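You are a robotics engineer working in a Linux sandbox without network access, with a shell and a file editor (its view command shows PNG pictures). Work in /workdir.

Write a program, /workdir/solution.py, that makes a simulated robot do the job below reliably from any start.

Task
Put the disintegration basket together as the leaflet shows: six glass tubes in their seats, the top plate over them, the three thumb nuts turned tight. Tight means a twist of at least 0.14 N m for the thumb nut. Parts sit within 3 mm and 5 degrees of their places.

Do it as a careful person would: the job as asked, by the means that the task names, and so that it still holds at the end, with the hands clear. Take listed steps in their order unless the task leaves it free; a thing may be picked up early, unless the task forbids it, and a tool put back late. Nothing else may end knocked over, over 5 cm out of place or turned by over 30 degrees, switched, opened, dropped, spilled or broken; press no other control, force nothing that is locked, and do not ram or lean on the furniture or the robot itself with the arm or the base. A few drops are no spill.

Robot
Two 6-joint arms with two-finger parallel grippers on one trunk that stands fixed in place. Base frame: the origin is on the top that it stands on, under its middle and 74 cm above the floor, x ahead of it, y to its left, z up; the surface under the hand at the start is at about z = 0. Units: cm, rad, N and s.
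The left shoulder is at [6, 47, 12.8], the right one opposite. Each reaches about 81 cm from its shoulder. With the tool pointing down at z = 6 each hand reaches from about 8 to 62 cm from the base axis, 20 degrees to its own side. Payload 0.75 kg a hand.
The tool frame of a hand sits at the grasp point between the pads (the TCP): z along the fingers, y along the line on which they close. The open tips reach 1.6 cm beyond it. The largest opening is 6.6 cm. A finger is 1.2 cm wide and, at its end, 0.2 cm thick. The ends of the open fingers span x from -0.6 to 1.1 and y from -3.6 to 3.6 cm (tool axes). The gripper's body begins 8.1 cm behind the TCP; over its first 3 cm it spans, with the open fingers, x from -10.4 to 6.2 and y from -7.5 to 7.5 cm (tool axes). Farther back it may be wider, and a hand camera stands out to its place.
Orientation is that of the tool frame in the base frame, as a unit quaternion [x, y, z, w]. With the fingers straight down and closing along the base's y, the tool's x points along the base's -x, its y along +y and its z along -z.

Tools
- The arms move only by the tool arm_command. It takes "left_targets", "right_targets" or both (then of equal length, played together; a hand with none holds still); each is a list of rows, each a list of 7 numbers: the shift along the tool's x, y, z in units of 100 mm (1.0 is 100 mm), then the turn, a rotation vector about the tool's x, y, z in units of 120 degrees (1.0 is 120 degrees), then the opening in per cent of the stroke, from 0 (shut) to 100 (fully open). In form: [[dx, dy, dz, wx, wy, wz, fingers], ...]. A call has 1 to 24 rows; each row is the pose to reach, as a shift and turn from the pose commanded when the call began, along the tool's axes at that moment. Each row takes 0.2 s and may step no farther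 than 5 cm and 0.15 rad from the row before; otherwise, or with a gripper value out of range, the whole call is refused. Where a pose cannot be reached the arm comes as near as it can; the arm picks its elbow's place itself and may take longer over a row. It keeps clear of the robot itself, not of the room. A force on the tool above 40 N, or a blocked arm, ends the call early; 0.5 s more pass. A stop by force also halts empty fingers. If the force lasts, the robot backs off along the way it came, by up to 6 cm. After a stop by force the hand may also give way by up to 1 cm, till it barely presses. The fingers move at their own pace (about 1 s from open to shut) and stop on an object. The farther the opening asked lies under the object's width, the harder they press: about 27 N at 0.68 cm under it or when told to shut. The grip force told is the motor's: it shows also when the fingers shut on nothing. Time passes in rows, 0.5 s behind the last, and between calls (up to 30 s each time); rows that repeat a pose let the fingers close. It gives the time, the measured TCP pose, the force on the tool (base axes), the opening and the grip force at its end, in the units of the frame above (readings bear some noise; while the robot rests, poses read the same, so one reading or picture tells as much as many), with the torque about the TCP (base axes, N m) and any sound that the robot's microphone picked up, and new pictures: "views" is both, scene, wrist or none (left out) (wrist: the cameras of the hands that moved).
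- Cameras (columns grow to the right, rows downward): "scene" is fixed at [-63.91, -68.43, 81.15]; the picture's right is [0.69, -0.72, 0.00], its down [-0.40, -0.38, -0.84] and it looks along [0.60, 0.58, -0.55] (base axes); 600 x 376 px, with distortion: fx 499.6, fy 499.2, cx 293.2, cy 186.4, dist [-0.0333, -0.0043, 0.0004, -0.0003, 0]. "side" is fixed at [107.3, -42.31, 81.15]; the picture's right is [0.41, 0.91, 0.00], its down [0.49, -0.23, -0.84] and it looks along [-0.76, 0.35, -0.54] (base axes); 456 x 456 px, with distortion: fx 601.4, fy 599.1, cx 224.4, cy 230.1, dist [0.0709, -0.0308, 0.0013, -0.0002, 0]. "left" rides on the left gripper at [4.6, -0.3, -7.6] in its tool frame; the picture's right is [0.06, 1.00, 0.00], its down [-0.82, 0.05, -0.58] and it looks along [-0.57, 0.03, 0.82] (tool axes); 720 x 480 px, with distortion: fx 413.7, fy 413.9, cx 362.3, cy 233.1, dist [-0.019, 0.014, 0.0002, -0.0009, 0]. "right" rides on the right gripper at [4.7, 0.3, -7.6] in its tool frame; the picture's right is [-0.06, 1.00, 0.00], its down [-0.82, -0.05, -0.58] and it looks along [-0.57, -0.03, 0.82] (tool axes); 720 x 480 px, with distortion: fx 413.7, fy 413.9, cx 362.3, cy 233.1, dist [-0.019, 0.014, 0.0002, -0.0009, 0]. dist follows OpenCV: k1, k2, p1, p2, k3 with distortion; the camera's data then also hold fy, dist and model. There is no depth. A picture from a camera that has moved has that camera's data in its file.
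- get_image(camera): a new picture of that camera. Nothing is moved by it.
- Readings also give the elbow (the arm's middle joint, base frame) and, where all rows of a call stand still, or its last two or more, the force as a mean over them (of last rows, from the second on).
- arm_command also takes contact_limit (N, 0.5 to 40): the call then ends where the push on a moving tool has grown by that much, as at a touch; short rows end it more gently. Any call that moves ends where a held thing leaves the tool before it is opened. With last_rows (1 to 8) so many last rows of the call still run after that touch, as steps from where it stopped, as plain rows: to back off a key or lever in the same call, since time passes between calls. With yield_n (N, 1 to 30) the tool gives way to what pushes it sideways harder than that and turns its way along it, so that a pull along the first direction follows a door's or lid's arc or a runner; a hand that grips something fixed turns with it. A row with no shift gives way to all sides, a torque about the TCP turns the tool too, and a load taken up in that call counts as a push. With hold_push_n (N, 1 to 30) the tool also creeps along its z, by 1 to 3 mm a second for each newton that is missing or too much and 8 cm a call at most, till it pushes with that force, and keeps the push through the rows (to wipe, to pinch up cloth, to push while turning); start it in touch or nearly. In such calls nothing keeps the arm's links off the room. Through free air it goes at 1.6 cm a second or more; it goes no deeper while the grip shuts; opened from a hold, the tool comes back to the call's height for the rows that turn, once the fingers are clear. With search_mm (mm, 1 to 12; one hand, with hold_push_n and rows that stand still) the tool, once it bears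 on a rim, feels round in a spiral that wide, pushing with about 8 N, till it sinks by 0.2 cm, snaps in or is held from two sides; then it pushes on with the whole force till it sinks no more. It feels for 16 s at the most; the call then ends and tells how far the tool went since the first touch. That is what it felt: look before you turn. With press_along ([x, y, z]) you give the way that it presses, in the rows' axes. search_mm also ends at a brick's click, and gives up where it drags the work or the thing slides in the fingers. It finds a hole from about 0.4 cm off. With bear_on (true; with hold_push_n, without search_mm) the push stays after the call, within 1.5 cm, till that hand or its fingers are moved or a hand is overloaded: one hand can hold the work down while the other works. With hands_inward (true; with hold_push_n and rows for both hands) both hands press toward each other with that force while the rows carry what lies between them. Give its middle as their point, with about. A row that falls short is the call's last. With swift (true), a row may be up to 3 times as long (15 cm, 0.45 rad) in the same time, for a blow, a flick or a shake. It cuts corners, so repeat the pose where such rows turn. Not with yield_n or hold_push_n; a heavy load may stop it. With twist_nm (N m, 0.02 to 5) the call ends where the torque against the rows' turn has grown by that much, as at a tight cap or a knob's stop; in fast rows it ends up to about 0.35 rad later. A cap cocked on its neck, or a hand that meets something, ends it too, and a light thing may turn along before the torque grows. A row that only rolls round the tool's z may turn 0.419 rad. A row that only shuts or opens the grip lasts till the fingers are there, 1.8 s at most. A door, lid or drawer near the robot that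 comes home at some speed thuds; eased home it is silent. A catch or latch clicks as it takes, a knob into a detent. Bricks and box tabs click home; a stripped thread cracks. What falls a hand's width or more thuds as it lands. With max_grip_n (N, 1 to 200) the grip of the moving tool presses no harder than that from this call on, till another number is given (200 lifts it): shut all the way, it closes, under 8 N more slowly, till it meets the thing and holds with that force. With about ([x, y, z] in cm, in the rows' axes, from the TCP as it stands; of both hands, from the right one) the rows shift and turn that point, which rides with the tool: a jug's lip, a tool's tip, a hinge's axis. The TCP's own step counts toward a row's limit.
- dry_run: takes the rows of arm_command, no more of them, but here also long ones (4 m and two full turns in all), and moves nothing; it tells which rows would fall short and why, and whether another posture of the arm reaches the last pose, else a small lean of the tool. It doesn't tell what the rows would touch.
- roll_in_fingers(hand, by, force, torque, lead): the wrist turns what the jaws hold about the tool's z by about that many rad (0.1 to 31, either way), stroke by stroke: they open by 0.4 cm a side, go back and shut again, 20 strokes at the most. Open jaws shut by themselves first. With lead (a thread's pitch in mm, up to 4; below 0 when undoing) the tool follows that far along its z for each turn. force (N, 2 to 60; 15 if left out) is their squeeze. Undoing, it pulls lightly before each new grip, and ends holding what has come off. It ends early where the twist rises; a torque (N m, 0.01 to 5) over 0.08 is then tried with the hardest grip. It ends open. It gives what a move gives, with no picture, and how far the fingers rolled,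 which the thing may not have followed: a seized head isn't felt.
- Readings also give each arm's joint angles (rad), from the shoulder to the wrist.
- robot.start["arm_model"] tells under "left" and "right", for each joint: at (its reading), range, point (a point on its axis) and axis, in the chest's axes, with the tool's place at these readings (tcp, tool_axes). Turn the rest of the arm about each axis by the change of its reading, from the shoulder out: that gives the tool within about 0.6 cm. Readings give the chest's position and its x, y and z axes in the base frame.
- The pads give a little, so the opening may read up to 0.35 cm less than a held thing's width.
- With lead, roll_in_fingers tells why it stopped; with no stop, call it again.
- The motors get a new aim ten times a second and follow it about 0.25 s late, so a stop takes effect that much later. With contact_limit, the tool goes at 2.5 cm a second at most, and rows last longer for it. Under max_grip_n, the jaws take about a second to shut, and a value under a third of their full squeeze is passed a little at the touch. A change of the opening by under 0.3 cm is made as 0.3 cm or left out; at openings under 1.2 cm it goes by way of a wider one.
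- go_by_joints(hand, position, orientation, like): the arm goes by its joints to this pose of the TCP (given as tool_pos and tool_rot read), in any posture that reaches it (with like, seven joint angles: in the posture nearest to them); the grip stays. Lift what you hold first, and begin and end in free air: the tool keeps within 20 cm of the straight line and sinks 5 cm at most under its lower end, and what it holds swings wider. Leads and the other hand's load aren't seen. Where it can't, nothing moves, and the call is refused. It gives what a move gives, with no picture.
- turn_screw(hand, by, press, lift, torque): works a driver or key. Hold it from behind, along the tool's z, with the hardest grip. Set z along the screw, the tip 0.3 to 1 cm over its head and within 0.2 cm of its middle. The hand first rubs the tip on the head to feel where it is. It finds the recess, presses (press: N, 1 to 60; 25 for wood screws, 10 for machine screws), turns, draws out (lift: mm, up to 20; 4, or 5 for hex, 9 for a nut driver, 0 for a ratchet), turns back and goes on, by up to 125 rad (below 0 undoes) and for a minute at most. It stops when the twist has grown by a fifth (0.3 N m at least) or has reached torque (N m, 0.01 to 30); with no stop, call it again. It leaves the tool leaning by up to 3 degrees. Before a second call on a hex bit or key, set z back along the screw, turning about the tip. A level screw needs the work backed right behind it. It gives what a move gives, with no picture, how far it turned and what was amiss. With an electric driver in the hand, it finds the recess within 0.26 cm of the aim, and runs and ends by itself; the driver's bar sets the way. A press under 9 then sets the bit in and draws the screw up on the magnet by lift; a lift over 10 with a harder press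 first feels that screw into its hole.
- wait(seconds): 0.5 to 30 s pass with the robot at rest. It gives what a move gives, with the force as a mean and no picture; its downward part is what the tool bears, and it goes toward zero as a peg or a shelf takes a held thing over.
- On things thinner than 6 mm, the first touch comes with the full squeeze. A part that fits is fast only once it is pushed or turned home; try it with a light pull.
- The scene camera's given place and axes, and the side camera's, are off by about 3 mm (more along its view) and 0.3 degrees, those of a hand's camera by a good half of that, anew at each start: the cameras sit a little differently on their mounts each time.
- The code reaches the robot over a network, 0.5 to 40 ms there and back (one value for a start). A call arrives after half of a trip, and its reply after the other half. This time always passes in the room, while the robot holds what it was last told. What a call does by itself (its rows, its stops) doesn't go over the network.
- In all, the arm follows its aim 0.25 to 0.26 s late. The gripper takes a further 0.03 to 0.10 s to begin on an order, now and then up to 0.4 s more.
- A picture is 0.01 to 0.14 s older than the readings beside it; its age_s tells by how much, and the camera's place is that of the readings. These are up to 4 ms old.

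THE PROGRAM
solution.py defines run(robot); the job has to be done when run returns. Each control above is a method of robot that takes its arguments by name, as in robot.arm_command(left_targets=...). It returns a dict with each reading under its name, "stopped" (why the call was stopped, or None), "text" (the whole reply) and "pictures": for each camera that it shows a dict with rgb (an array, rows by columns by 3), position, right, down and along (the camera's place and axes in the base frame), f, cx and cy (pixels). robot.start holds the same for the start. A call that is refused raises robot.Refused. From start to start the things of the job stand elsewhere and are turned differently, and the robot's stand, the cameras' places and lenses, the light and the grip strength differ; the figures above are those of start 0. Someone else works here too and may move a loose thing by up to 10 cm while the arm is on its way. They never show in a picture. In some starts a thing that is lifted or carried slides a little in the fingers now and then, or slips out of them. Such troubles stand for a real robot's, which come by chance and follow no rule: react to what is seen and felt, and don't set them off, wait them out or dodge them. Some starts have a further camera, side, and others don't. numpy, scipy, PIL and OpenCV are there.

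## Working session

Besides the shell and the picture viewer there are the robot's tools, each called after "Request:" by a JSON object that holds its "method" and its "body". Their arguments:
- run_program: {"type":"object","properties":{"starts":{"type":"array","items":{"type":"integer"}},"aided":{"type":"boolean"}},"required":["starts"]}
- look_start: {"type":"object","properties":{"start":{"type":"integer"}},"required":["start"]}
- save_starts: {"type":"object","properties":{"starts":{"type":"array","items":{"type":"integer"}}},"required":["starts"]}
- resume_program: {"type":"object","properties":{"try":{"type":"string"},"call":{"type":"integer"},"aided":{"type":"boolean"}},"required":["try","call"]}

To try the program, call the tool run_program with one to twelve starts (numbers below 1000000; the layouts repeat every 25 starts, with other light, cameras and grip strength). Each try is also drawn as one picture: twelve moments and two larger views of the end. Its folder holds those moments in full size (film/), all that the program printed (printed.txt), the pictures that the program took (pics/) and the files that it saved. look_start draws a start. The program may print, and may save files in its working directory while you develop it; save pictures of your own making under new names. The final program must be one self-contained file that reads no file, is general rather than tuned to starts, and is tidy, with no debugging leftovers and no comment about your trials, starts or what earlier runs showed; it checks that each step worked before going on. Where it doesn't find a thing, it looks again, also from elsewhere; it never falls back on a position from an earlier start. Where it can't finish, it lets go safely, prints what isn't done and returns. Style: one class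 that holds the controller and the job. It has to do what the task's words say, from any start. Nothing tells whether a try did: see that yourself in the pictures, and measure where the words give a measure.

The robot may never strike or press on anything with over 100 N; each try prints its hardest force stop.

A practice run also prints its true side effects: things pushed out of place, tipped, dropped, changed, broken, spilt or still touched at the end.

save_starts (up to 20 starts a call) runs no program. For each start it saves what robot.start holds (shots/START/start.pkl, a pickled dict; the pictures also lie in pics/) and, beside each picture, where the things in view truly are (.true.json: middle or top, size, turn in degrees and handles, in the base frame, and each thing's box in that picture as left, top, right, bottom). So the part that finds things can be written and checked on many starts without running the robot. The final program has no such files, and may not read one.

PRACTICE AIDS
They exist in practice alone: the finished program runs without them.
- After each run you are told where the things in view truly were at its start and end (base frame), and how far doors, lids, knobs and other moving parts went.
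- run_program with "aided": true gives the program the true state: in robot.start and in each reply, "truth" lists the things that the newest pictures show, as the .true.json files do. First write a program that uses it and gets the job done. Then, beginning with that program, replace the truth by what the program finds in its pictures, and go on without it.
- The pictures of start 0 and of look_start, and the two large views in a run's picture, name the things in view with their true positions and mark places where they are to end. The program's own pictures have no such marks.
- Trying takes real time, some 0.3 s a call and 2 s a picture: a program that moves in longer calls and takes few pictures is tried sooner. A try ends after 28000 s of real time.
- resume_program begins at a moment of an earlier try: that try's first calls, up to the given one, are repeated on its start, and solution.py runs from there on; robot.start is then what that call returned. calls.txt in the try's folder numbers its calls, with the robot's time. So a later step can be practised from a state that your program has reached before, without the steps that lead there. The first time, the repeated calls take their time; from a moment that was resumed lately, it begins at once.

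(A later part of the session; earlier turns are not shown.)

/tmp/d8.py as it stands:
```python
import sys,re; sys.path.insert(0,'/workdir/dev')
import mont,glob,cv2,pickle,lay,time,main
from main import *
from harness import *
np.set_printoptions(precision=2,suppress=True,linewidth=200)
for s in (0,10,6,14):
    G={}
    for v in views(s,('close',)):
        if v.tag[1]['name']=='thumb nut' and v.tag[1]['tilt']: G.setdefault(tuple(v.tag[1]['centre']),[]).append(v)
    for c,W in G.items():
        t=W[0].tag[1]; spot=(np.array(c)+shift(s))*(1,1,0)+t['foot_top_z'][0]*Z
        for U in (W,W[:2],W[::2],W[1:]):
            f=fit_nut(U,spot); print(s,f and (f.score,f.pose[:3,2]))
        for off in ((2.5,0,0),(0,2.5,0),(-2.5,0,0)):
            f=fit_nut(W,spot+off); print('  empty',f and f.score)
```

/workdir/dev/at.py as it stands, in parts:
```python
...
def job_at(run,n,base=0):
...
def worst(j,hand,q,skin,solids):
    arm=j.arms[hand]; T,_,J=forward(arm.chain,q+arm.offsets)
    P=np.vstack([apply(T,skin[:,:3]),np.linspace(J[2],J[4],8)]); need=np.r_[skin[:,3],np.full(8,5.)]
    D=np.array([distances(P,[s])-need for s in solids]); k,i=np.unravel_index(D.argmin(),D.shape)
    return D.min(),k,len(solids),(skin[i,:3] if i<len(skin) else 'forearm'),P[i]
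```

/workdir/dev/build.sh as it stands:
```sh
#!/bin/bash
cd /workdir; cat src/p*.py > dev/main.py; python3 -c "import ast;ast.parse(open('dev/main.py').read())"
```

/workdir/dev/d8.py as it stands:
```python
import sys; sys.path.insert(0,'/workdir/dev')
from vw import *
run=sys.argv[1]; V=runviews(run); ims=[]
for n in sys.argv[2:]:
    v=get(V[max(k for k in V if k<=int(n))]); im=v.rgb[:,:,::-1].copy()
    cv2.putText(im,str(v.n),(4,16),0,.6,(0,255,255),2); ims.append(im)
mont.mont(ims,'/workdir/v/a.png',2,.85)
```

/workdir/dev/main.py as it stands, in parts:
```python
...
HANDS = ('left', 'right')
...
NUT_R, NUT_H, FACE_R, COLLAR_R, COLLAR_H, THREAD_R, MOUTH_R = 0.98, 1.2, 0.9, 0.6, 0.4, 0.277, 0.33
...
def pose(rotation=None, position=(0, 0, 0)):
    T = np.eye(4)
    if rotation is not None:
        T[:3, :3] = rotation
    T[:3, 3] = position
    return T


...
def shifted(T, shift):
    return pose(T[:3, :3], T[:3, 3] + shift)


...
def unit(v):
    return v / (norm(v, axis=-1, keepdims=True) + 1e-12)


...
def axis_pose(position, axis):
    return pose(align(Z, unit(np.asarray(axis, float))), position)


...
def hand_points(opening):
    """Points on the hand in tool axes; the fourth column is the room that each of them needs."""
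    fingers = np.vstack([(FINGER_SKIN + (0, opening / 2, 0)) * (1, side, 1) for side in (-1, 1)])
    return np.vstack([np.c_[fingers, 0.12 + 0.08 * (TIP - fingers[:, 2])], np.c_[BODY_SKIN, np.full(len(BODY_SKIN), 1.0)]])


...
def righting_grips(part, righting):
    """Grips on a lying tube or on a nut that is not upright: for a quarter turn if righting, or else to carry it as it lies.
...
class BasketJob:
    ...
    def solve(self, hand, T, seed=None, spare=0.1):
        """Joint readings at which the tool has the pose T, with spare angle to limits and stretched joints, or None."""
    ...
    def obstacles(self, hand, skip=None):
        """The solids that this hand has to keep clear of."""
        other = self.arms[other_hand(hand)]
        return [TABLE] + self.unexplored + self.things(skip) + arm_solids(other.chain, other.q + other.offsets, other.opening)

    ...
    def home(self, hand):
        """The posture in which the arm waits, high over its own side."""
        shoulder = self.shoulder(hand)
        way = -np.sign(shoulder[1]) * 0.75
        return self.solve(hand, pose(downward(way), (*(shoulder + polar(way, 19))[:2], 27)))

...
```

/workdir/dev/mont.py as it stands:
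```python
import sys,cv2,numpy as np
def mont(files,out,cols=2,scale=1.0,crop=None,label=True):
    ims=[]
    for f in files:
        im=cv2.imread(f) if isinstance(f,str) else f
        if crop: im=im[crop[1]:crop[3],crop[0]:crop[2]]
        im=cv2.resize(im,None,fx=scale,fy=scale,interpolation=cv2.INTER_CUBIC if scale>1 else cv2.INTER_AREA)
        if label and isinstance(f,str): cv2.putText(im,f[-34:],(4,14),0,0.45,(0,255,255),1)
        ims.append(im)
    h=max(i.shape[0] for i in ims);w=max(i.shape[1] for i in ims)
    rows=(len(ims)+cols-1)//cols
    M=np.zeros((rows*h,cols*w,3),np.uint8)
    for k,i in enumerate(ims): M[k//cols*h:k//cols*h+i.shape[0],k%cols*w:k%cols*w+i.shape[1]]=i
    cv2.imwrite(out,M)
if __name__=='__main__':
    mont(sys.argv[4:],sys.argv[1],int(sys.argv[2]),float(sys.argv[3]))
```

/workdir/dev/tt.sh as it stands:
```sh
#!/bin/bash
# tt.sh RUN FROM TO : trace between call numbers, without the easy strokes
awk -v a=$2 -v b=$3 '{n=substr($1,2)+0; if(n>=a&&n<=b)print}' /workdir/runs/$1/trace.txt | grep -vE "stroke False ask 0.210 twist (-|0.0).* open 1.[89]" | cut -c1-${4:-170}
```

```bash
cd /workdir && cat src/p7*.py
```

```text
    # ------------------------------------------------------------------------------ handling

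    def ranked(self, hand, options, least=0.0, skip=None):
        """The options (tool pose, way back from it, opening, cost) for which the hand has reach and room, the best first."""
        solids, found = self.obstacles(hand, skip), []
        for option in options:
            postures = [self.solve(hand, shifted(option.pose, share * option.back)) for share in (0, 0.5, 1)]
            if any(q is None for q in postures):
                continue
            room = self.room(hand, postures, hand_points(option.opening), solids)
            if room >= least:
                cost = option.cost + self.effort(hand, postures[0]) - 5 * min(room, 0.5)
                cost += self.random.normal(0, 0.15 * min(self.setbacks, 4))
                found.append(Record(**{**vars(option), 'hand': hand, 'q': postures[0], 'hover': postures[2], 'cost': cost}))
        return sorted(found, key=lambda option: option.cost)

    def best(self, hand, options, least=0.0, suits=bool):
        """The best option that suits and that the hand can get to."""
        for option in self.ranked(hand, options, least)[:6]:
            if suits(option) and self.route(hand, option.hover) is not None:
                return option
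        raise Trouble('there is no room for the hand')

    def grips_from_above(self, hand, top, depth, openings, across=PAD_X):
        """The grips on a standing thing for which there is room: upright ones, or else slanting ones."""
        for pitches in ((0,), (0.25, -0.25), (0.5, -0.5)):
            grips = self.ranked(hand, [grip for pitch in pitches for grip in upright_grips(top, depth, ALL_ROUND, openings, across, pitch)])
            if grips:
                break
        return grips

    def reach_for(self, part, grip):
        """Bring the open fingers round a part, guided by the camera; gives the last picture on the way."""
        hand, planned, relative = grip.hand, grip.pose, inv(part.pose) @ grip.pose
        self.travel(hand, grip.hover, grip.opening)
        for _ in range(3):
            view, before = self.look(hand), grip.pose
            self.relocate(part, view)
            grip.pose = part.pose @ relative
            if norm((grip.pose - planned)[:2, 3]) > 0.3 and not self.ranked(hand, [grip], -0.15):
                raise Trouble('there is no room for the hand')
            self.settle(hand, shifted(grip.pose, 0.8 * grip.back), 0.12, height=0.3)
            if norm(difference(grip.pose, before)[3:]) < 0.6:
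                break
        self.move(hand, shifted(grip.pose, 0.2 * grip.back), 0.7)
        self.settle(hand, grip.pose, 0.08, (0, 0, TIP), 0.1)
        return view

    def take(self, part, grip):
        """Grip a part and lift it clear."""
        hand, arm = grip.hand, self.arms[grip.hand]
        view = self.reach_for(part, grip)
        slack = np.maximum(SLACK[part.kind], (0, 0, 0, 0, 0, 0.3))
        part.pose = fit_model([view, self.look(hand)], part.pose, model_of(part), (6, 4, 3, 2, 2), slack).pose
        if abs(self.grip(hand, 0) - getattr(grip, 'width', GRIPPED[part.kind])) > 0.3:
            raise Trouble(f'the fingers missed the {part.kind}')
        arm.load, part.width, part.held = part, arm.opening, inv(self.tool(hand)) @ part.pose
        part.up = getattr(grip, 'up', Z)
        self.move(hand, shifted(self.tool(hand), 3 * Z), 0.5)
        self.see_load(self.look(hand))

    def let_go(self, hand, wider=0.8, back=4.0):
        """Open the fingers a little and draw them straight back."""
        arm = self.arms[hand]
        if arm.load:
            arm.load.pose, arm.load = self.tool(hand) @ arm.load.held, None
        self.grip(hand, arm.opening + wider)
        self.move(hand, self.tool(hand) @ pose(None, -back * Z), 0.8)

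    def free_spots(self, hand, margin):
        """Bare spots of the table within easy reach, the nearest to the hand first."""
        spots = grid_points(TABLE_AREA, 2.5).reshape(-1, 3).astype(float)
        spots = spots[(spots[:, 0] > -2) & (spots[:, 0] < 34) & (np.abs(spots[:, 1]) < 42)]
        radii = norm((spots - self.shoulder(hand))[:, :2], axis=1)
        solids = self.things() + [cylinder(self.basket.pose, DISC_R + 4, 0, 9)]
        free = np.min([distances(spots + z * Z, solids) for z in (0.4, 3)], axis=0)
        worth = np.minimum(free, margin + 3) - 0.08 * norm((spots - self.tool(hand)[:3, 3])[:, :2], axis=1)
        worth -= 0.3 * np.maximum(27 - radii, 0)
        return [spots[k] for k in np.argsort(-worth) if free[k] > margin and 20 < radii[k] < 46]

    def set_down(self, hand):
        """Put the part in the hand down on a free spot, with the side up that it was gripped for."""
        load = self.arms[hand].load

        def tool_pose(spot, yaw):
            R = self.tool(hand)[:3, :3]
            R = align(R @ load.held[:3, :3] @ load.up, Z) @ R
            R = turn((yaw - heading(R[:, 1])) * Z) @ R
            points = apply(pose(R) @ load.held, PART_SKIN[load.kind])
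            return pose(R, spot - (*points.mean(0)[:2], points[:, 2].min()))

        def choice(spot, yaw, cost):
            """A part that is left lying is best taken again if it lies across the arm."""
            T = tool_pose(spot, yaw)
            cost += 3 * abs((T @ load.held)[:3, 2] @ polar(self.outward(hand, spot)))
            return Record(pose=T, back=3 * Z, opening=load.width + 1, cost=cost, spot=spot, yaw=yaw)

        def handy(option):
            """Whether the part will stand there, or else can be given its next quarter turn."""
            part = Record(kind=load.kind, pose=option.pose @ load.held)
            return standing or self.ranked(hand, righting_grips(part, True), 0.03)

        standing = (abs(load.up[2]) if load.kind == 'tube' else load.up[2]) > 0.9
        spots = self.free_spots(hand, 3.0 if load.kind == 'nut' or load.kind == 'tube' and standing else DISC_R + 1.5)
        for suits, first in itertools.product((handy, bool), range(0, min(len(spots), 72), 12)):
            options = [choice(spot, yaw, 0.03 * k) for k, spot in enumerate(spots[first:first + 12]) for yaw in ALL_ROUND]
            with suppress(Trouble):
                option = self.best(hand, options, -0.1, suits)
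                break
        else:
            raise Trouble('there is no free spot on the table')
        self.travel(hand, option.hover)
        with suppress(Trouble):
            self.see_load(self.look(hand))
        goal = tool_pose(option.spot, option.yaw)
        self.settle(hand, shifted(goal, 0.8 * Z), 0.3, height=0.2)
        self.move(hand, shifted(goal, -0.15 * Z), 0.2, learn=False)
        self.let_go(hand, 1.0)
        load.pose = self.stood_up(load.pose)

    def turn_upright(self, hand, part):
        """Give a part a quarter turn toward upright; where there is no room for that, lay it down in a better place."""
        try:
            grip = self.best(hand, righting_grips(part, True))
        except Trouble:
            grip = self.best(hand, righting_grips(part, False))
        self.take(part, grip)
        self.set_down(hand)

    def mate(self, hand, places, clear, entry, rest):
        """Lower the part in the hand into its place on the basket; gives the place that was chosen.

        Over a place, the part moves freely at the height clear, meets the basket at entry, and comes to rest at rest.
        """
        load, basket = self.arms[hand].load, self.basket

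        def goal(place, height, off=0.0):
            return shifted(basket.pose @ place.offset, height * Z + off) @ inv(load.held)

        def measure():
            view = self.look(hand)
            self.see_load(view)
            self.relocate(basket, view)

        def seen_in_place():
            measure()
            miss = difference(self.tool(hand) @ load.held, goal(place, rest) @ load.held)
            return norm(miss[:2]) < 0.12 and norm(miss[3:5]) + max(miss[5], -0.1) < 0.8 * (entry - rest)

        def rise_to(height):
            self.move(hand, shifted(self.tool(hand), (goal(place, height) - self.tool(hand))[2, 3] * Z))

        def comes_down():
            """Whether the part gets from over the basket to just over its place without meeting anything."""
            for height in np.arange(clear - 2.6, entry + 1.5, -2.0):
                self.move(hand, goal(place, height), learn=False)
                if (self.tool(hand) - goal(place, height))[2, 3] > 0.6:
                    return False
            return True

        place = self.best(hand, [Record(**vars(place), pose=goal(place, 0), back=(clear + 1.5) * Z, opening=load.width + 0.7)
                                 for place in places], -0.2)
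        self.travel(hand, place.hover)
        for _ in range(3):
            measure()
            self.settle(hand, goal(place, clear), 0.12, load.held[:3, 3], 0.2)
            if comes_down():
                break
            rise_to(clear + 1)
        else:
            raise Trouble(f'something is in the way of the {load.kind}')
        for attempt in range(5):
            self.settle(hand, goal(place, entry + 0.5), 0.2, load.held[:3, 3])
            measure()
            off = polar(2.4 * attempt, 0.1 * (attempt > 1))
            sunk = self.sink(hand, goal(place, entry, off), load.held[:3, 3], entry - rest)
            if sunk > max(0.25, entry - rest - 0.35) and (load.kind == 'plate' or seen_in_place()):
                self.let_go(hand, 0.7, 5.5)
                return place
            rise_to(entry + 0.5)
        rise_to(clear + 1)
        raise Trouble(f'the {load.kind} does not go into its place')

    def basket_grip(self, goals):
        """A grip with which the basket can be moved to one of these poses, the first that there is room for, and that pose.

        It is held by the plate's stem if that is on, or else by a post.
        """
        basket = self.basket
        if basket.capped:
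            grips = upright_grips(shifted(basket.pose, (SHOULDER + STEM_TOP) * Z), 2.2, ALL_ROUND, [2.8], 0.1)
        else:
            grips = [grip for a in POST_ANGLES for depth in ([0.75] if basket.filled else [3.5]) for grip in upright_grips(
                basket.pose @ flat_pose(*polar(a, POST_RING, POST_TOP), a), depth, np.pi / 2 + np.radians([0, 25, 155, 180, 205, 335]), [2.4])]
        grips = sorted((grip for hand in HANDS for grip in self.ranked(hand, grips)), key=lambda grip: grip.cost)
        for goal, grip in itertools.product(goals, grips):
            path = self.line(grip.hand, goal @ inv(basket.pose) @ grip.pose, start=grip.q)
            if (path and abs(path[-1][5]) < 2.8 and self.room(grip.hand, path, hand_points(2.8), self.obstacles(grip.hand, basket)) > 0.3
                    and self.route(grip.hand, grip.hover) is not None):
                return grip, goal
        raise Trouble('there is no room to move the basket')

    def shift_basket(self, goals):
        """Move the basket to one of these poses on the table; only the bare frame is lifted for that."""
        basket = self.basket
        for hand in HANDS:
            self.park(hand)
        grip, goal = self.basket_grip(goals)
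        hand, motion, lift = grip.hand, goal @ inv(basket.pose), 0.5 * Z * (not basket.filled)
        self.reach_for(basket, grip)
        if self.grip(hand, 0) < 0.2:
            raise Trouble('the fingers missed the basket')
        held = inv(self.tool(hand)) @ basket.pose
        end = motion @ self.tool(hand)
        try:
            self.move(hand, shifted(self.tool(hand), lift), 0.3)
            self.move(hand, shifted(end, lift), 0.7)
            self.move(hand, end, 0.2, learn=False)
        finally:
            T = self.tool(hand) @ held
            basket.pose = flat_pose(*T[:2, 3], basket.pose[2, 3], heading(T[:3, 0]))
        self.let_go(hand, 1.2, 5.0)
        self.park(hand)
        self.find_basket()
```

```bash
cd /workdir && cat src/p8*.py
```

```text
    # ----------------------------------------------------------------------------- the steps

    def reach_excess(self, spot):
        """How far the spot lies outside the zone in which both arms work with ease."""
        return max(13.5 - spot[0], *(norm((spot - self.shoulder(hand))[:2]) - 50 for hand in HANDS))

    def centre_basket(self):
        """Bring the basket to where both arms reach all of it."""
        basket = self.basket
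        here, solids, goals = basket.pose[:3, 3], self.things(basket), []
        spots = [np.array([x, y, here[2]]) for x in np.arange(15, 25) for y in np.arange(-4, 4.1, 0.5)]
        for spot in sorted(spots, key=lambda p: max(self.reach_excess(p), 0) + 0.1 * norm(p - here) + 0.15 * abs(p[0] - 18)):
            way = [shifted(basket.pose, share * (spot - here)) for share in np.linspace(0, 1, 9)]
            rooms = [distances(apply(T, PART_SKIN['basket']), solids).min() for T in way]
            if rooms[-1] > 1.2 and min(rooms) >= min(rooms[0] - 0.1, 0.6):
                goals.append(way[-1])
        self.shift_basket(goals[:8])

    def insert_tube(self, tube, grip):
        """Take a standing tube to a free seat."""
        hand, basket = grip.hand, self.basket
        self.park(other_hand(hand))
        self.take(tube, grip)
        closing = heading(tube.held[1, :3])
        places = [Record(seat=k, offset=flat_pose(*polar(a, SEAT_RING, SEAT_FLOOR), a - closing + half + aside),
                         cost=-0.3 * norm((seat_pose(basket, k)[:3, 3] - self.shoulder(hand))[:2]))
                  for k, a in enumerate(SEAT_ANGLES) if k not in basket.filled
                  for half in (0, np.pi) for aside in (0, 0.1, -0.1, 0.2, -0.2)]
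        place = self.mate(hand, places, 9.4, FRAME_TOP - SEAT_FLOOR, 0)
        self.forget(tube)
        basket.filled.add(place.seat)
        view = self.look(hand)
        self.relocate(basket, view)
        seen = {seat: tube_in_seat(view, basket, seat) for seat in basket.filled}
        if not seen[place.seat] or False in seen.values():
            raise Trouble('a tube does not stand in its seat')

    def stand_tube(self, tube):
        """Look closely at a lying tube and stand it on the table."""
        middle = apply(tube.pose, TUBE_L / 2 * Z)
        hand = self.nearer_hand(middle)
        self.park(other_hand(hand))
        side = np.sign(self.shoulder(hand)[1])
        views = [view for swing, pitch in ((0, 0.1), (0.6, -0.45)) if (view := self.observe(hand, middle, 20, swing * side, pitch))]
        if views:
            self.relocate(tube, views[0])
            tube.pose = fit_model(views, tube.pose, tube_edges, (9, 6, 4, 3), (0.15, 0.15, 0.001, 1, 1, 1)).pose
        self.turn_upright(hand, tube)
        if abs(tube.pose[2, 2]) > 0.9:
            tube.pose = pose(None, self.surface(apply(tube.pose, TUBE_L / 2 * Z)))

    def standing_grips(self, tube):
        return self.grips_from_above(self.nearer_hand(tube.pose[:3, 3]), tube.pose @ pose(None, TUBE_L * Z), 1.5, (3.9, 3.3))

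    def next_tube(self):
        tubes = self.loose('tube')
        lying = [tube for tube in tubes if tube.pose[2, 2] < 0.9]
        on_frame = [tube for tube in lying if distances(tube_axis(tube.pose), part_solids(self.basket)).min() < TUBE_R + 0.3]
        standing = [(grip, tube) for tube in tubes if tube.pose[2, 2] >= 0.9 for grip in self.standing_grips(tube)[:1]]
        if on_frame:
            self.stand_tube(on_frame[0])
        elif self.reach_excess(self.basket.pose[:3, 3]) > 1.5:
            self.centre_basket()
        elif standing:
            grip, tube = min(standing, key=lambda pair: pair[0].cost)
            self.insert_tube(tube, grip)
        elif lying:
            self.stand_tube(lying[self.random.integers(len(lying))])
        else:
            raise Trouble('a tube was not found')

    def put_plate_on(self):
        if not self.loose('plate'):
            raise Trouble('the top plate was not found')
        plate = self.loose('plate')[0]
        hand = self.nearer_hand(plate.pose[:3, 3])
        self.park(other_hand(hand))
        grips = self.grips_from_above(hand, plate.pose @ pose(None, STEM_TOP * Z), 2.2, [3.2])
        self.take(plate, self.best(hand, grips))
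        self.mate(hand, [Record(offset=flat_pose(0, 0, SHOULDER, a), cost=0) for a in POST_ANGLES - np.pi / 2], 2.3, POST_TOP - SHOULDER, 0)
        self.forget(plate)
        self.basket.capped = True
        self.relocate(self.basket, self.look(hand))

    def next_nut(self):
        """Look closely at a nut; put it on a stud if it is upright, or else give it a quarter turn."""
        if not self.loose('nut'):
            if not self.doubtful:
                raise Trouble('a nut was not found')
            self.parts.append(self.doubtful.pop(0))
        nut = max(self.loose('nut'), key=lambda nut: nut.merit)
        spot = self.surface(apply(nut.pose, 0.8 * Z))
        hand = self.nearer_hand(spot)
        self.park(other_hand(hand))
        side, views, fit = -np.sign(self.shoulder(hand)[1]), [], None
        for swing, pitch in ((0, 0), (1.3, 0), (-0.6, -0.4)):
            if view := self.observe(hand, spot + 0.6 * Z, 16, swing * side, pitch, 0.35):
                views.append(view)
                fit = fit_nut(views, spot, nut.expected)
                if fit and fit.pose[2, 2] > 0.9 and fit.score > 0.88:
                    break
        if fit is None:
            self.blanks.append(spot)
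            return self.forget(nut)
        sunk = spot[2] - apply(fit.pose, PART_SKIN['nut'])[:, 2].min()
        nut.pose, nut.merit = shifted(fit.pose, max(sunk, 0) * Z), 9
        if nut.pose[2, 2] > 0.9:
            return self.put_nut_on(hand, nut)
        self.turn_upright(hand, nut)
        nut.expected = nut.pose[:3, 2]

    def put_nut_on(self, hand, nut):
        basket = self.basket
        grips = self.grips_from_above(hand, nut.pose @ pose(None, NUT_H * Z), 0.9, (3.4, 2.8), 0.2)
        self.take(nut, self.best(hand, grips))
        facing = heading(-nut.held[0, :3])
        place = self.mate(hand, [
            Record(stud=k, offset=flat_pose(*polar(a, POST_RING, TUBE_TOP), a + np.pi + aside - facing), cost=abs(aside))
            for k, a in enumerate(POST_ANGLES) if k not in basket.nuts for aside in (0, 0.5, -0.5)], 1.7, POST_TOP - TUBE_TOP, 0.45)
        self.forget(nut)
        basket.nuts.add(place.stud)
        view = self.look(hand)
        self.relocate(basket, view)
        if not nut_on_stud(view, basket, place.stud):
            raise Trouble('a nut does not sit on its stud')

    def fork_plan(self, stud, place):
        """The roomiest way to work on this nut with the basket standing at place, or None.

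        One hand turns the nut. The basket would spin along, so the other hand makes a fork round a second stud.
        """
        basket, plans = Record(pose=place), []
        nut = stud_pose(basket, stud)[:3, 3]
        solids = [TABLE] + self.things(self.basket)
        for hand in HANDS:
            helper, arm = other_hand(hand), self.arms[hand]
            rolls = [self.solve(hand, over_nut(basket, stud, roll)) for roll in np.linspace(-SWING, SWING, 5)]
            above = self.solve(hand, shifted(over_nut(basket, stud), 3.5 * Z))
            if any(q is None for q in rolls + [above]) or abs(rolls[0][5] - rolls[-1][5]) > np.pi:
                continue
            waiting = arm_solids(arm.chain, rolls[-1] + arm.offsets, NUT_OPENING)
            for second, tilt, aside in itertools.product({0, 1, 2} - {stud}, (1.12, 1.0), np.linspace(-0.36, 0.36, 7)):
                post = stud_pose(basket, second)[:3, 3]
                way = heading(nut - post) + aside
                fork = pose(downward(way, -tilt), post + polar(way, 0.4, 0.95)) @ pose(None, (-PAD_X, 0, -1.15))
                path = [self.solve(helper, fork @ pose(None, -back * Z)) for back in (0, 2.2, 4.4)]
                if any(q is None for q in path) or (room := self.room(helper, path, hand_points(3.4), solids + waiting)) < 0.3:
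                    continue
                forking = arm_solids(self.arms[helper].chain, path[0] + self.arms[helper].offsets, 2.2)
                room = min(room, self.room(hand, rolls, hand_points(NUT_OPENING), solids + forking), 10 * min(q[4] - 0.35 for q in path))
                plans.append(Record(hand=hand, above=above, place=place, second=second, fork=fork, path=path, room=room,
                                    merit=min(room, 2.0) - abs(aside)))
        return max((plan for plan in plans if plan.room > 0), key=lambda plan: plan.merit, default=None)

    def see_nut(self, hand, stud):
        """Measure the nut under the fingers, and the basket's turn about it; gives the nut's height over the plate."""
        basket, view = self.basket, self.look(hand)
        seated = stud_pose(basket, stud)
        fit = locate(view, [shifted(seated, height * Z) for height in (0.05, 0.4)], nut_edges,
                     square_grid(1.5, 0.05), (0.01, 0.01, 0.001, 0.3, 0.3, 0.3))
        if fit.score < 0.7:
            raise Trouble('a nut is not seen on its stud')
        poses = [flat_pose(*fit.pose[:2, 3], seated[2, 3], yaw) @ shifted(basket.pose, -seated[:3, 3])
                 for yaw in np.radians(np.arange(-30, 31, 2))]
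        basket.pose = max(poses, key=lambda T: slide_model([view], T, model_of(basket), square_grid(0.16, 0.08)).max())
        return (fit.pose - seated)[2, 3]

    def turn_for_fork(self, stud):
        """Turn the basket to the middle of a range in which both hands have room for this nut."""
        basket, yaws = self.basket, np.radians(np.arange(-180, 180, 10))
        plans = [self.fork_plan(stud, basket.pose @ flat_pose(0, 0, 0, yaw)) for yaw in yaws]
        if not any(plans) or self.reach_excess(basket.pose[:3, 3]) > 2.5:
            return self.centre_basket()
        merits = np.array([plan.merit if plan else -2 for plan in plans])
        merits = 2 * merits + np.roll(merits, 1) + np.roll(merits, -1) - 0.6 * np.abs(yaws)
        self.shift_basket([plans[k].place for k in np.argsort(-merits) if plans[k]])

    def make_fork(self, stud, plan):
        """Put the helping fingers round the second stud, higher if they push the basket along; gives their posture."""
        basket, helper, fork = self.basket, other_hand(plan.hand), plan.fork
        for _ in range(3):
            before = stud_pose(basket, plan.second)
            self.settle(helper, fork @ pose(None, -3.3 * Z), 0.2, (0, 0, TIP))
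            self.settle(helper, fork, 0.2, (0, 0, TIP))
            self.see_nut(plan.hand, stud)
            pushed = (stud_pose(basket, plan.second) - before)[:3, 3]
            if norm(pushed) < 0.45:
                self.grip(helper, 2 * (NUT_R if plan.second in basket.nuts else STUD_R) + 0.25)
                return self.line(helper, fork)[-1]
            fork = shifted(fork, pushed + 0.25 * Z)
        raise Trouble('the helping fingers do not get round the stud')

    def tighten(self, stud):
        """Screw a nut down and twist it tight, while the other hand keeps the basket from spinning."""
        basket = self.basket
        for room in (1.3, 0.8, 0.3):
            plan = self.fork_plan(stud, basket.pose)
            if plan and plan.room > room:
                break
            self.turn_for_fork(stud)
        else:
            raise Trouble('there is no room for both hands')
        hand, helper = plan.hand, other_hand(plan.hand)
        self.park(helper)
        self.travel(hand, plan.above, NUT_OPENING)
        for lift in (1.8, 0):
            self.see_nut(hand, stud)
            self.settle(hand, shifted(over_nut(basket, stud), lift * Z), 0.12, (0, 0, TIP), 0.12)
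        self.travel(helper, plan.path[-1], 3.4)
        self.screw(hand, stud, plan.second, self.make_fork(stud, plan))
        basket.tight.add(stud)
        for arm in (helper, hand):
            self.let_go(arm, 1.0, 4.5)
            self.park(arm)
        self.find_basket()

    def stroke(self, hand, angle, twist):
        """Grip the nut, turn it and let it go; gives 'stopped' if the twist grew by so much, or else 'hard' or 'easy'."""
        arm = self.arms[hand]
        try:
            self.roll(hand, angle, 0, 0.27, 2, twist_nm=twist)
        except Trouble as stop:
            self.grip(hand, NUT_OPENING)
            if 'torque' not in str(stop) and 'left the tool' not in str(stop):
                raise
            return 'stopped' if 'torque' in str(stop) else 'hard'
        easy = arm.twist < 0.125 and abs(arm.opening - GRIPPED['nut']) < 0.25
        self.roll(hand, -angle, NUT_OPENING)
        return 'easy' if easy else 'hard'

    def screw(self, hand, stud, second, fork):
        """Turn the nut until it is down and has stopped the hand by its twist, twice if the fork holds.

        The fingers draw the basket along, so they keep their place till the nut has to be in the middle of the pads.
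        """
        basket, arm = self.basket, self.arms[hand]
        height = self.see_nut(hand, stud)
        start, post, hard, stops = over_nut(basket, stud), stud_pose(basket, second), 0, 0
        for _ in range(30):
            if stops == 2 or hard > 10 or norm((stud_pose(basket, second) - post)[:2, 3]) > 1.3:
                break
            self.steady(other_hand(hand), fork)
            nut = apply(inv(start), stud_pose(basket, stud)[:3, 3])[:2]
            on_pads = np.clip(nut, (0.15 if hard else -0.25, -0.25), (0.4, 0.25))
            self.settle(hand, start @ flat_pose(*(nut - on_pads), 0), 0.12, (0, 0, TIP), 0.12)
            self.send(hand, [self.resting_aim(hand, arm.q)])
            angle = 0.9 if hard or height < 0.13 else 2 * SWING
            for _ in range(3):
                felt = self.stroke(hand, angle, np.clip(0.23 - 0.015 * hard, 0.17, 0.2))
                if felt != 'easy':
                    break
            height = self.see_nut(hand, stud)
            hard, stops = hard + (felt != 'easy'), stops + (felt == 'stopped' and height < 0.25)
        if not stops:
            raise Trouble('a nut does not come tight')

    def next_step(self):
        basket = self.basket
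        if len(basket.filled) < 6:
            self.next_tube()
        elif not basket.capped:
            self.put_plate_on()
        elif basket.nuts - basket.tight:
            self.tighten(min(basket.nuts - basket.tight))
        elif len(basket.nuts) < 3:
            self.next_nut()

    def recover(self):
        """Put down what the hands hold, and take them out of the way."""
        for hand, arm in self.arms.items():
            if arm.load and abs(arm.opening - arm.load.width) < 0.25:
                with suppress(Trouble):
                    self.move(hand, shifted(self.tool(hand), 1.5 * Z))
                with suppress(Trouble):
                    self.set_down(hand)
            if arm.load and abs(arm.opening - arm.load.width) < 0.25:
                height = apply(self.tool(hand) @ arm.load.held, PART_SKIN[arm.load.kind])[:, 2].min()
                with suppress(Trouble):
                    self.move(hand, shifted(self.tool(hand), -height * Z), 0.5, contact_limit=10)
            with suppress(Trouble):
                if arm.load or self.room(hand, [arm.q], self.skin(hand), self.obstacles(hand)) < 0.5:
                    self.let_go(hand)
        for hand in HANDS:
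            with suppress(Trouble):
                self.park(hand)

    def left_to_do(self):
        """How many of each kind of step are still open."""
        basket = self.basket or Record(filled=(), capped=False, nuts=(), tight=())
        return {'tubes to seat': 6 - len(basket.filled), 'top plate to put on': 1 - basket.capped,
                'nuts to put on': 3 - len(basket.nuts), 'nuts to tighten': 3 - len(basket.tight)}

    def assemble(self):
        """Work step by step, and look over the table anew after each setback."""
        fewest, surveyed = sum(self.left_to_do().values()), False
        for _ in range(80):
            try:
                if self.basket is None:
                    self.calibrate()
                if not surveyed:
                    self.survey()
                    surveyed = True
                self.next_step()
            except (Trouble, ValueError) as trouble:
                print('Looking again:', trouble)
                self.setbacks, surveyed = self.setbacks + 1, False
                self.recover()
            if (still := sum(self.left_to_do().values())) < fewest:
                fewest, self.setbacks = still, 0
            if (surveyed and not still) or self.setbacks > 9:
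                break
        undone = [f'{count} {what}' for what, count in self.left_to_do().items() if count]
        print('Not done: ' + ', '.join(undone) if undone else 'The basket is put together.')


def run(robot):
    BasketJob(robot).assemble()
```

```bash
cd /workdir/dev && ./build.sh; cat > d40.py <<'E'
from at import *
from collections import Counter
j=job_at('040_start10',900)
for h in HANDS: j.arms[h].q=j.home(h); j.arms[h].load=None
ax=np.array([.5,-.87,0]); ax=unit(ax)
part=Record(kind='nut',pose=axis_pose(np.array([18.4,-37.7,NUT_R])-.6*ax,ax))
j.parts=[j.basket,part]
h='right'
S=j.obstacles(h)
for k,s in enumerate(S[:32]):
    M=s[:12].reshape(3,4); print(k,-M[:,3]@M[:,:3],s[12:])
for righting in (True,False):
    G=righting_grips(part,righting); out=[]
    for g in G:
        P=[j.solve(h,shifted(g.pose,s*g.back)) for s in (0,.5,1)]
        if any(q is None for q in P): out.append((-99,'reach',g.pose[:3,2],g.pose[:3,0],g.opening)); continue
        w=min((worst(j,h,q,hand_points(g.opening),S) for q in P),key=lambda w:w[0])
        out.append((w[0],w[1],w[3],w[4],g.pose[:3,2],g.pose[:3,0],g.opening,g.width))
    out.sort(key=lambda o:-o[0])
    print(righting,len(G),Counter(o[1] for o in out))
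    for o in out[:10]: print(o)
E
python d40.py
```

```text
0 [  0.   0. -10.] [200. 200.  10.   0.]
1 [0.   0.   6.25] [5.5  5.5  6.25 1.  ]
2 [-8.  0. 33.] [ 3.    3.   24.91  1.  ]
3 [ 46.64 -11.56  10.28] [ 6.15 23.5  15.25  0.  ]
4 [ 5.99 47.    2.5 ] [12.  12.   2.5  1. ]
5 [ 5.99 47.    4.5 ] [11.  11.   4.5  1. ]
6 [ 5.99 47.    8.  ] [7.5 7.5 8.  1. ]
7 [  5.99 -47.     2.5 ] [12.  12.   2.5  1. ]
8 [  5.99 -47.     4.5 ] [11.  11.   4.5  1. ]
9 [  5.99 -47.     8.  ] [7.5 7.5 8.  1. ]
10 [ 18.8 -25.8   0.4] [9.5 6.4 0.4 0. ]
11 [19.4 19.4  0.4] [8.5 6.  0.4 0. ]
12 [17.66 25.34  1.  ] [0.9 0.9 1.  1. ]
13 [23.25 24.95  1.  ] [0.9 0.9 1.  1. ]
14 [17.26 19.55  1.  ] [0.9 0.9 1.  1. ]
15 [22.84 19.16  1.  ] [0.9 0.9 1.  1. ]
16 [16.85 13.76  1.  ] [0.9 0.9 1.  1. ]
17 [22.44 13.37  1.  ] [0.9 0.9 1.  1. ]
18 [18.17  1.72  0.56] [4.6  4.6  0.59 1.  ]
19 [21.16 -0.87  3.75] [0.4  0.4  3.77 1.  ]
20 [21.16 -0.87  4.55] [0.24 0.24 4.58 1.  ]
21 [18.93  5.6   3.75] [0.4  0.4  3.77 1.  ]
22 [18.93  5.6   4.55] [0.24 0.24 4.58 1.  ]
23 [14.44  0.43  3.75] [0.4  0.4  3.77 1.  ]
24 [14.44  0.43  4.55] [0.24 0.24 4.58 1.  ]
25 [16.29 -0.46  4.25] [1.24 1.24 3.88 1.  ]
26 [19.11 -1.    4.25] [1.24 1.24 3.88 1.  ]
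27 [21.    1.17  4.25] [1.24 1.24 3.88 1.  ]
28 [20.06  3.89  4.25] [1.24 1.24 3.88 1.  ]
29 [17.24  4.44  4.25] [1.24 1.24 3.88 1.  ]
30 [15.35  2.27  4.25] [1.24 1.24 3.88 1.  ]
31 [21.16 -0.87  8.97] [0.98 0.98 0.85 1.  ]
True 208 Counter({np.int64(8): 104, np.int64(0): 72, 'reach': 32})
(np.float64(-0.4980536675104307), np.int64(8), array([-3.2, -7.5, -7.4]), array([ 17.45, -46.74,   9.18]), array([-0.45,  0.25, -0.86]), array([-0.34,  0.84,  0.42]), 3.4, 1.8199999999999998)
(np.float64(-0.4980536675104307), np.int64(8), array([-3.2, -7.5, -7.4]), array([ 17.45, -46.74,   9.18]), array([-0.45,  0.25, -0.86]), array([-0.34,  0.84,  0.42]), 2.8, 1.8199999999999998)
(np.float64(-0.5632618913048858), np.int64(8), array([-3.2, -7.5, -7.4]), array([ 17.38, -46.61,   9.18]), array([-0.45,  0.25, -0.86]), array([-0.34,  0.84,  0.42]), 3.4, 1.8199999999999998)
(np.float64(-0.5632618913048858), np.int64(8), array([-3.2, -7.5, -7.4]), array([ 17.38, -46.61,   9.18]), array([-0.45,  0.25, -0.86]), array([-0.34,  0.84,  0.42]), 2.8, 1.8199999999999998)
(np.float64(-0.5957464337480858), np.int64(8), array([-3.2, -7.5, -7.4]), array([ 17.39, -46.7 ,   9.06]), array([-0.45,  0.25, -0.86]), array([-0.34,  0.84,  0.42]), 3.4, 1.8199999999999998)
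(np.float64(-0.5957464337480858), np.int64(8), array([-3.2, -7.5, -7.4]), array([ 17.39, -46.7 ,   9.06]), array([-0.45,  0.25, -0.86]), array([-0.34,  0.84,  0.42]), 2.8, 1.8199999999999998)
(np.float64(-0.6563865873036083), np.int64(8), array([-1.27, -7.5 , -7.4 ]), array([ 17.04, -45.92,   9.33]), array([-0.49,  0.35, -0.8 ]), array([-0.28,  0.81,  0.52]), 3.4, 1.8199999999999998)
(np.float64(-0.6563865873036083), np.int64(8), array([-1.27, -7.5 , -7.4 ]), array([ 17.04, -45.92,   9.33]), array([-0.49,  0.35, -0.8 ]), array([-0.28,  0.81,  0.52]), 2.8, 1.8199999999999998)
(np.float64(-0.6691579328296893), np.int64(8), array([-1.27, -7.5 , -7.4 ]), array([ 16.96, -45.79,   9.33]), array([-0.49,  0.35, -0.8 ]), array([-0.28,  0.81,  0.52]), 3.4, 1.8199999999999998)
(np.float64(-0.6691579328296893), np.int64(8), array([-1.27, -7.5 , -7.4 ]), array([ 16.96, -45.79,   9.33]), array([-0.49,  0.35, -0.8 ]), array([-0.28,  0.81,  0.52]), 2.8, 1.8199999999999998)
False 270 Counter({np.int64(8): 211, 'reach': 32, np.int64(9): 18, np.int64(10): 7, np.int64(3): 2})
(np.float64(-0.12553003543621954), np.int64(10), array([-0.15,  1.35,  1.6 ]), array([ 18.07, -36.33,   0.44]), array([-0.18, -0.1 , -0.98]), array([-0.85, -0.49,  0.21]), 2.2, 1.06)
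(np.float64(-0.1569496013582529), np.int64(10), array([-0.34,  1.55,  1.1 ]), array([ 18.21, -36.02,   0.8 ]), array([-0.28, -0.16, -0.95]), array([-0.82, -0.47,  0.33]), 2.2, 1.06)
(np.float64(-0.19209564930862655), np.int64(8), array([ 6.2,  1.2, -7.2]), array([ 13.38, -39.2 ,   9.81]), array([-0.08, -0.04, -1.  ]), array([-0.86, -0.5 ,  0.09]), 2.2, 1.06)
(np.float64(-0.2369286695108506), np.int64(10), array([-0.34,  1.55,  1.1 ]), array([ 18.18, -36.04,   0.72]), array([-0.38, -0.22, -0.9 ]), array([-0.78, -0.45,  0.44]), 2.2, 1.06)
(np.float64(-0.40401653316602804), np.int64(10), array([-0.15,  1.65,  1.6 ]), array([ 17.8 , -36.14,   0.36]), array([-0.38, -0.22, -0.9 ]), array([-0.78, -0.45,  0.44]), 2.8, 1.06)
(np.float64(-0.4137264163897204), np.int64(10), array([-0.15,  1.65,  1.6 ]), array([ 17.86, -36.11,   0.39]), array([-0.28, -0.16, -0.95]), array([-0.82, -0.47,  0.33]), 2.8, 1.06)
(np.float64(-0.42269213479747136), np.int64(10), array([-0.15,  1.65,  1.6 ]), array([ 17.92, -36.07,   0.44]), array([-0.18, -0.1 , -0.98]), array([-0.85, -0.49,  0.21]), 2.8, 1.06)
(np.float64(-0.43074344231125294), np.int64(10), array([-0.15,  1.65,  1.6 ]), array([ 17.98, -36.04,   0.49]), array([-0.08, -0.04, -1.  ]), array([-0.86, -0.5 ,  0.09]), 2.8, 1.06)
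(np.float64(-0.6093664682963045), np.int64(9), array([-1.27, -7.5 , -7.4 ]), array([ 12.65, -42.77,   9.74]), array([ 0.02, -0.03, -1.  ]), array([-0.5 ,  0.87, -0.03]), 2.8, 1.8199999999999998)
(np.float64(-0.6095975985207769), np.int64(9), array([-1.27, -7.5 , -7.4 ]), array([ 12.65, -42.77,   9.59]), array([ 0.02, -0.03, -1.  ]), array([-0.5 ,  0.87, -0.03]), 2.8, 1.8199999999999998)
```

```bash
cd /workdir && ls runs/040_start10 runs/040_start10/film; grep TROUBLE runs/040_start10/trace.txt; cat dev/vw.py | head -30
```

```text
runs/040_start10:
calls.txt
ck_101.pkl
ck_1025.pkl
ck_131.pkl
ck_159.pkl
ck_194.pkl
ck_225.pkl
ck_258.pkl
ck_280.pkl
ck_309.pkl
ck_342.pkl
ck_415.pkl
ck_445.pkl
ck_571.pkl
ck_707.pkl
ck_752.pkl
ck_76.pkl
ck_911.pkl
ck_968.pkl
film
film.png
log.pkl
pics
printed.txt
solution.py
trace.txt
views.pkl

runs/040_start10/film:
00_0s.png
01_49s.png
02_82s.png
03_148s.png
04_231s.png
05_355s.png
06_493s.png
07_681s.png
08_842s.png
09_1039s.png
10_1214s.png
11_1434s.png
[356 451s] TROUBLE there is no room for the hand ['next_nut:1932', 'put_nut_on:1941', 'mate:1766', 'best:1638']
[649 848s] TROUBLE the nut does not go into its place ['next_nut:1932', 'put_nut_on:1941', 'mate:1781']
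[918 1264s] TROUBLE there is no room for the hand ['next_nut:1933', 'turn_upright:1742', 'best:1638']
[975 1349s] TROUBLE there is no room for the hand ['next_nut:1933', 'turn_upright:1742', 'best:1638']
[1032 1434s] TROUBLE there is no room for the hand ['next_nut:1933', 'turn_upright:1742', 'best:1638']
"""vw.py RUN N [N..]: overlays of the views taken at these calls"""
import sys; sys.path.insert(0,'/workdir/dev')
from main import *
from harness import *
import glob,mont
np.set_printoptions(precision=2,suppress=True,linewidth=200)
def runviews(run):
    d=run if '/' in run else '/workdir/runs/'+run
    V=load(d+'/views.pkl'); F=[f for f in sorted(glob.glob(d+'/pics/*.png'),key=lambda f:int(f.split('/')[-1].split('_')[0])) if f.endswith(('left.png','right.png'))]
    F=[f for f in F if '/000_' not in f][-len(V):]
    for v,f in zip(V,F): v.file=f
    return {v.n:v for v in V}
def get(v):
    if not hasattr(v,'rgb'): v.rgb=cv2.imread(v.file)[:,:,::-1].copy()
    return v
if __name__=='__main__':
    V=runviews(sys.argv[1]); ims=[]; raw='raw' in sys.argv
    for n in sys.argv[2:]:
        if n=='raw': continue
        v=get(V[max(k for k in V if k<=int(n))]); im=v.rgb[:,:,::-1].copy()
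        if v.load and not raw: overlay(v,v.tool@v.load.held,model_of(v.load),im)
        if v.basket and not raw: overlay(beside(v,v.load) if v.load else v,v.basket.pose,model_of(v.basket),im)
        cv2.putText(im,n,(4,16),0,.6,(0,255,255),2); ims.append(im)
    mont.mont(ims,'/workdir/v/a.png',2 if len(ims)>1 else 1,1.0 if len(ims)>1 else 1.8)
```

```bash
cd /workdir/dev && ./tt.sh 040_start10 900 925 200; python d8.py 040_start10 914 916 918
```

```text
[910 1246s]   see basket [18.48  2.76 -0.04] d [ 0.02  0.01  0.03 -0.03] 0.91/255 err [-0.32 -0.14 -0.06] t0
[911 1250s] STEP 16 [0, 1, 2, 3, 4, 5] True {0, 1} {0, 1} cpu 56
[918 1264s] TROUBLE there is no room for the hand ['next_nut:1933', 'turn_upright:1742', 'best:1638']
[918 1264s]  recover
[919 1270s] survey
```

```bash
cd /workdir/dev && cat d8.py | head; python vw.py 040_start10 913 915 917 raw
```

```text
import sys; sys.path.insert(0,'/workdir/dev')
from vw import *
run=sys.argv[1]; V=runviews(run); ims=[]
for n in sys.argv[2:]:
    v=get(V[max(k for k in V if k<=int(n))]); im=v.rgb[:,:,::-1].copy()
    cv2.putText(im,str(v.n),(4,16),0,.6,(0,255,255),2); ims.append(im)
mont.mont(ims,'/workdir/v/a.png',2,.85)
```

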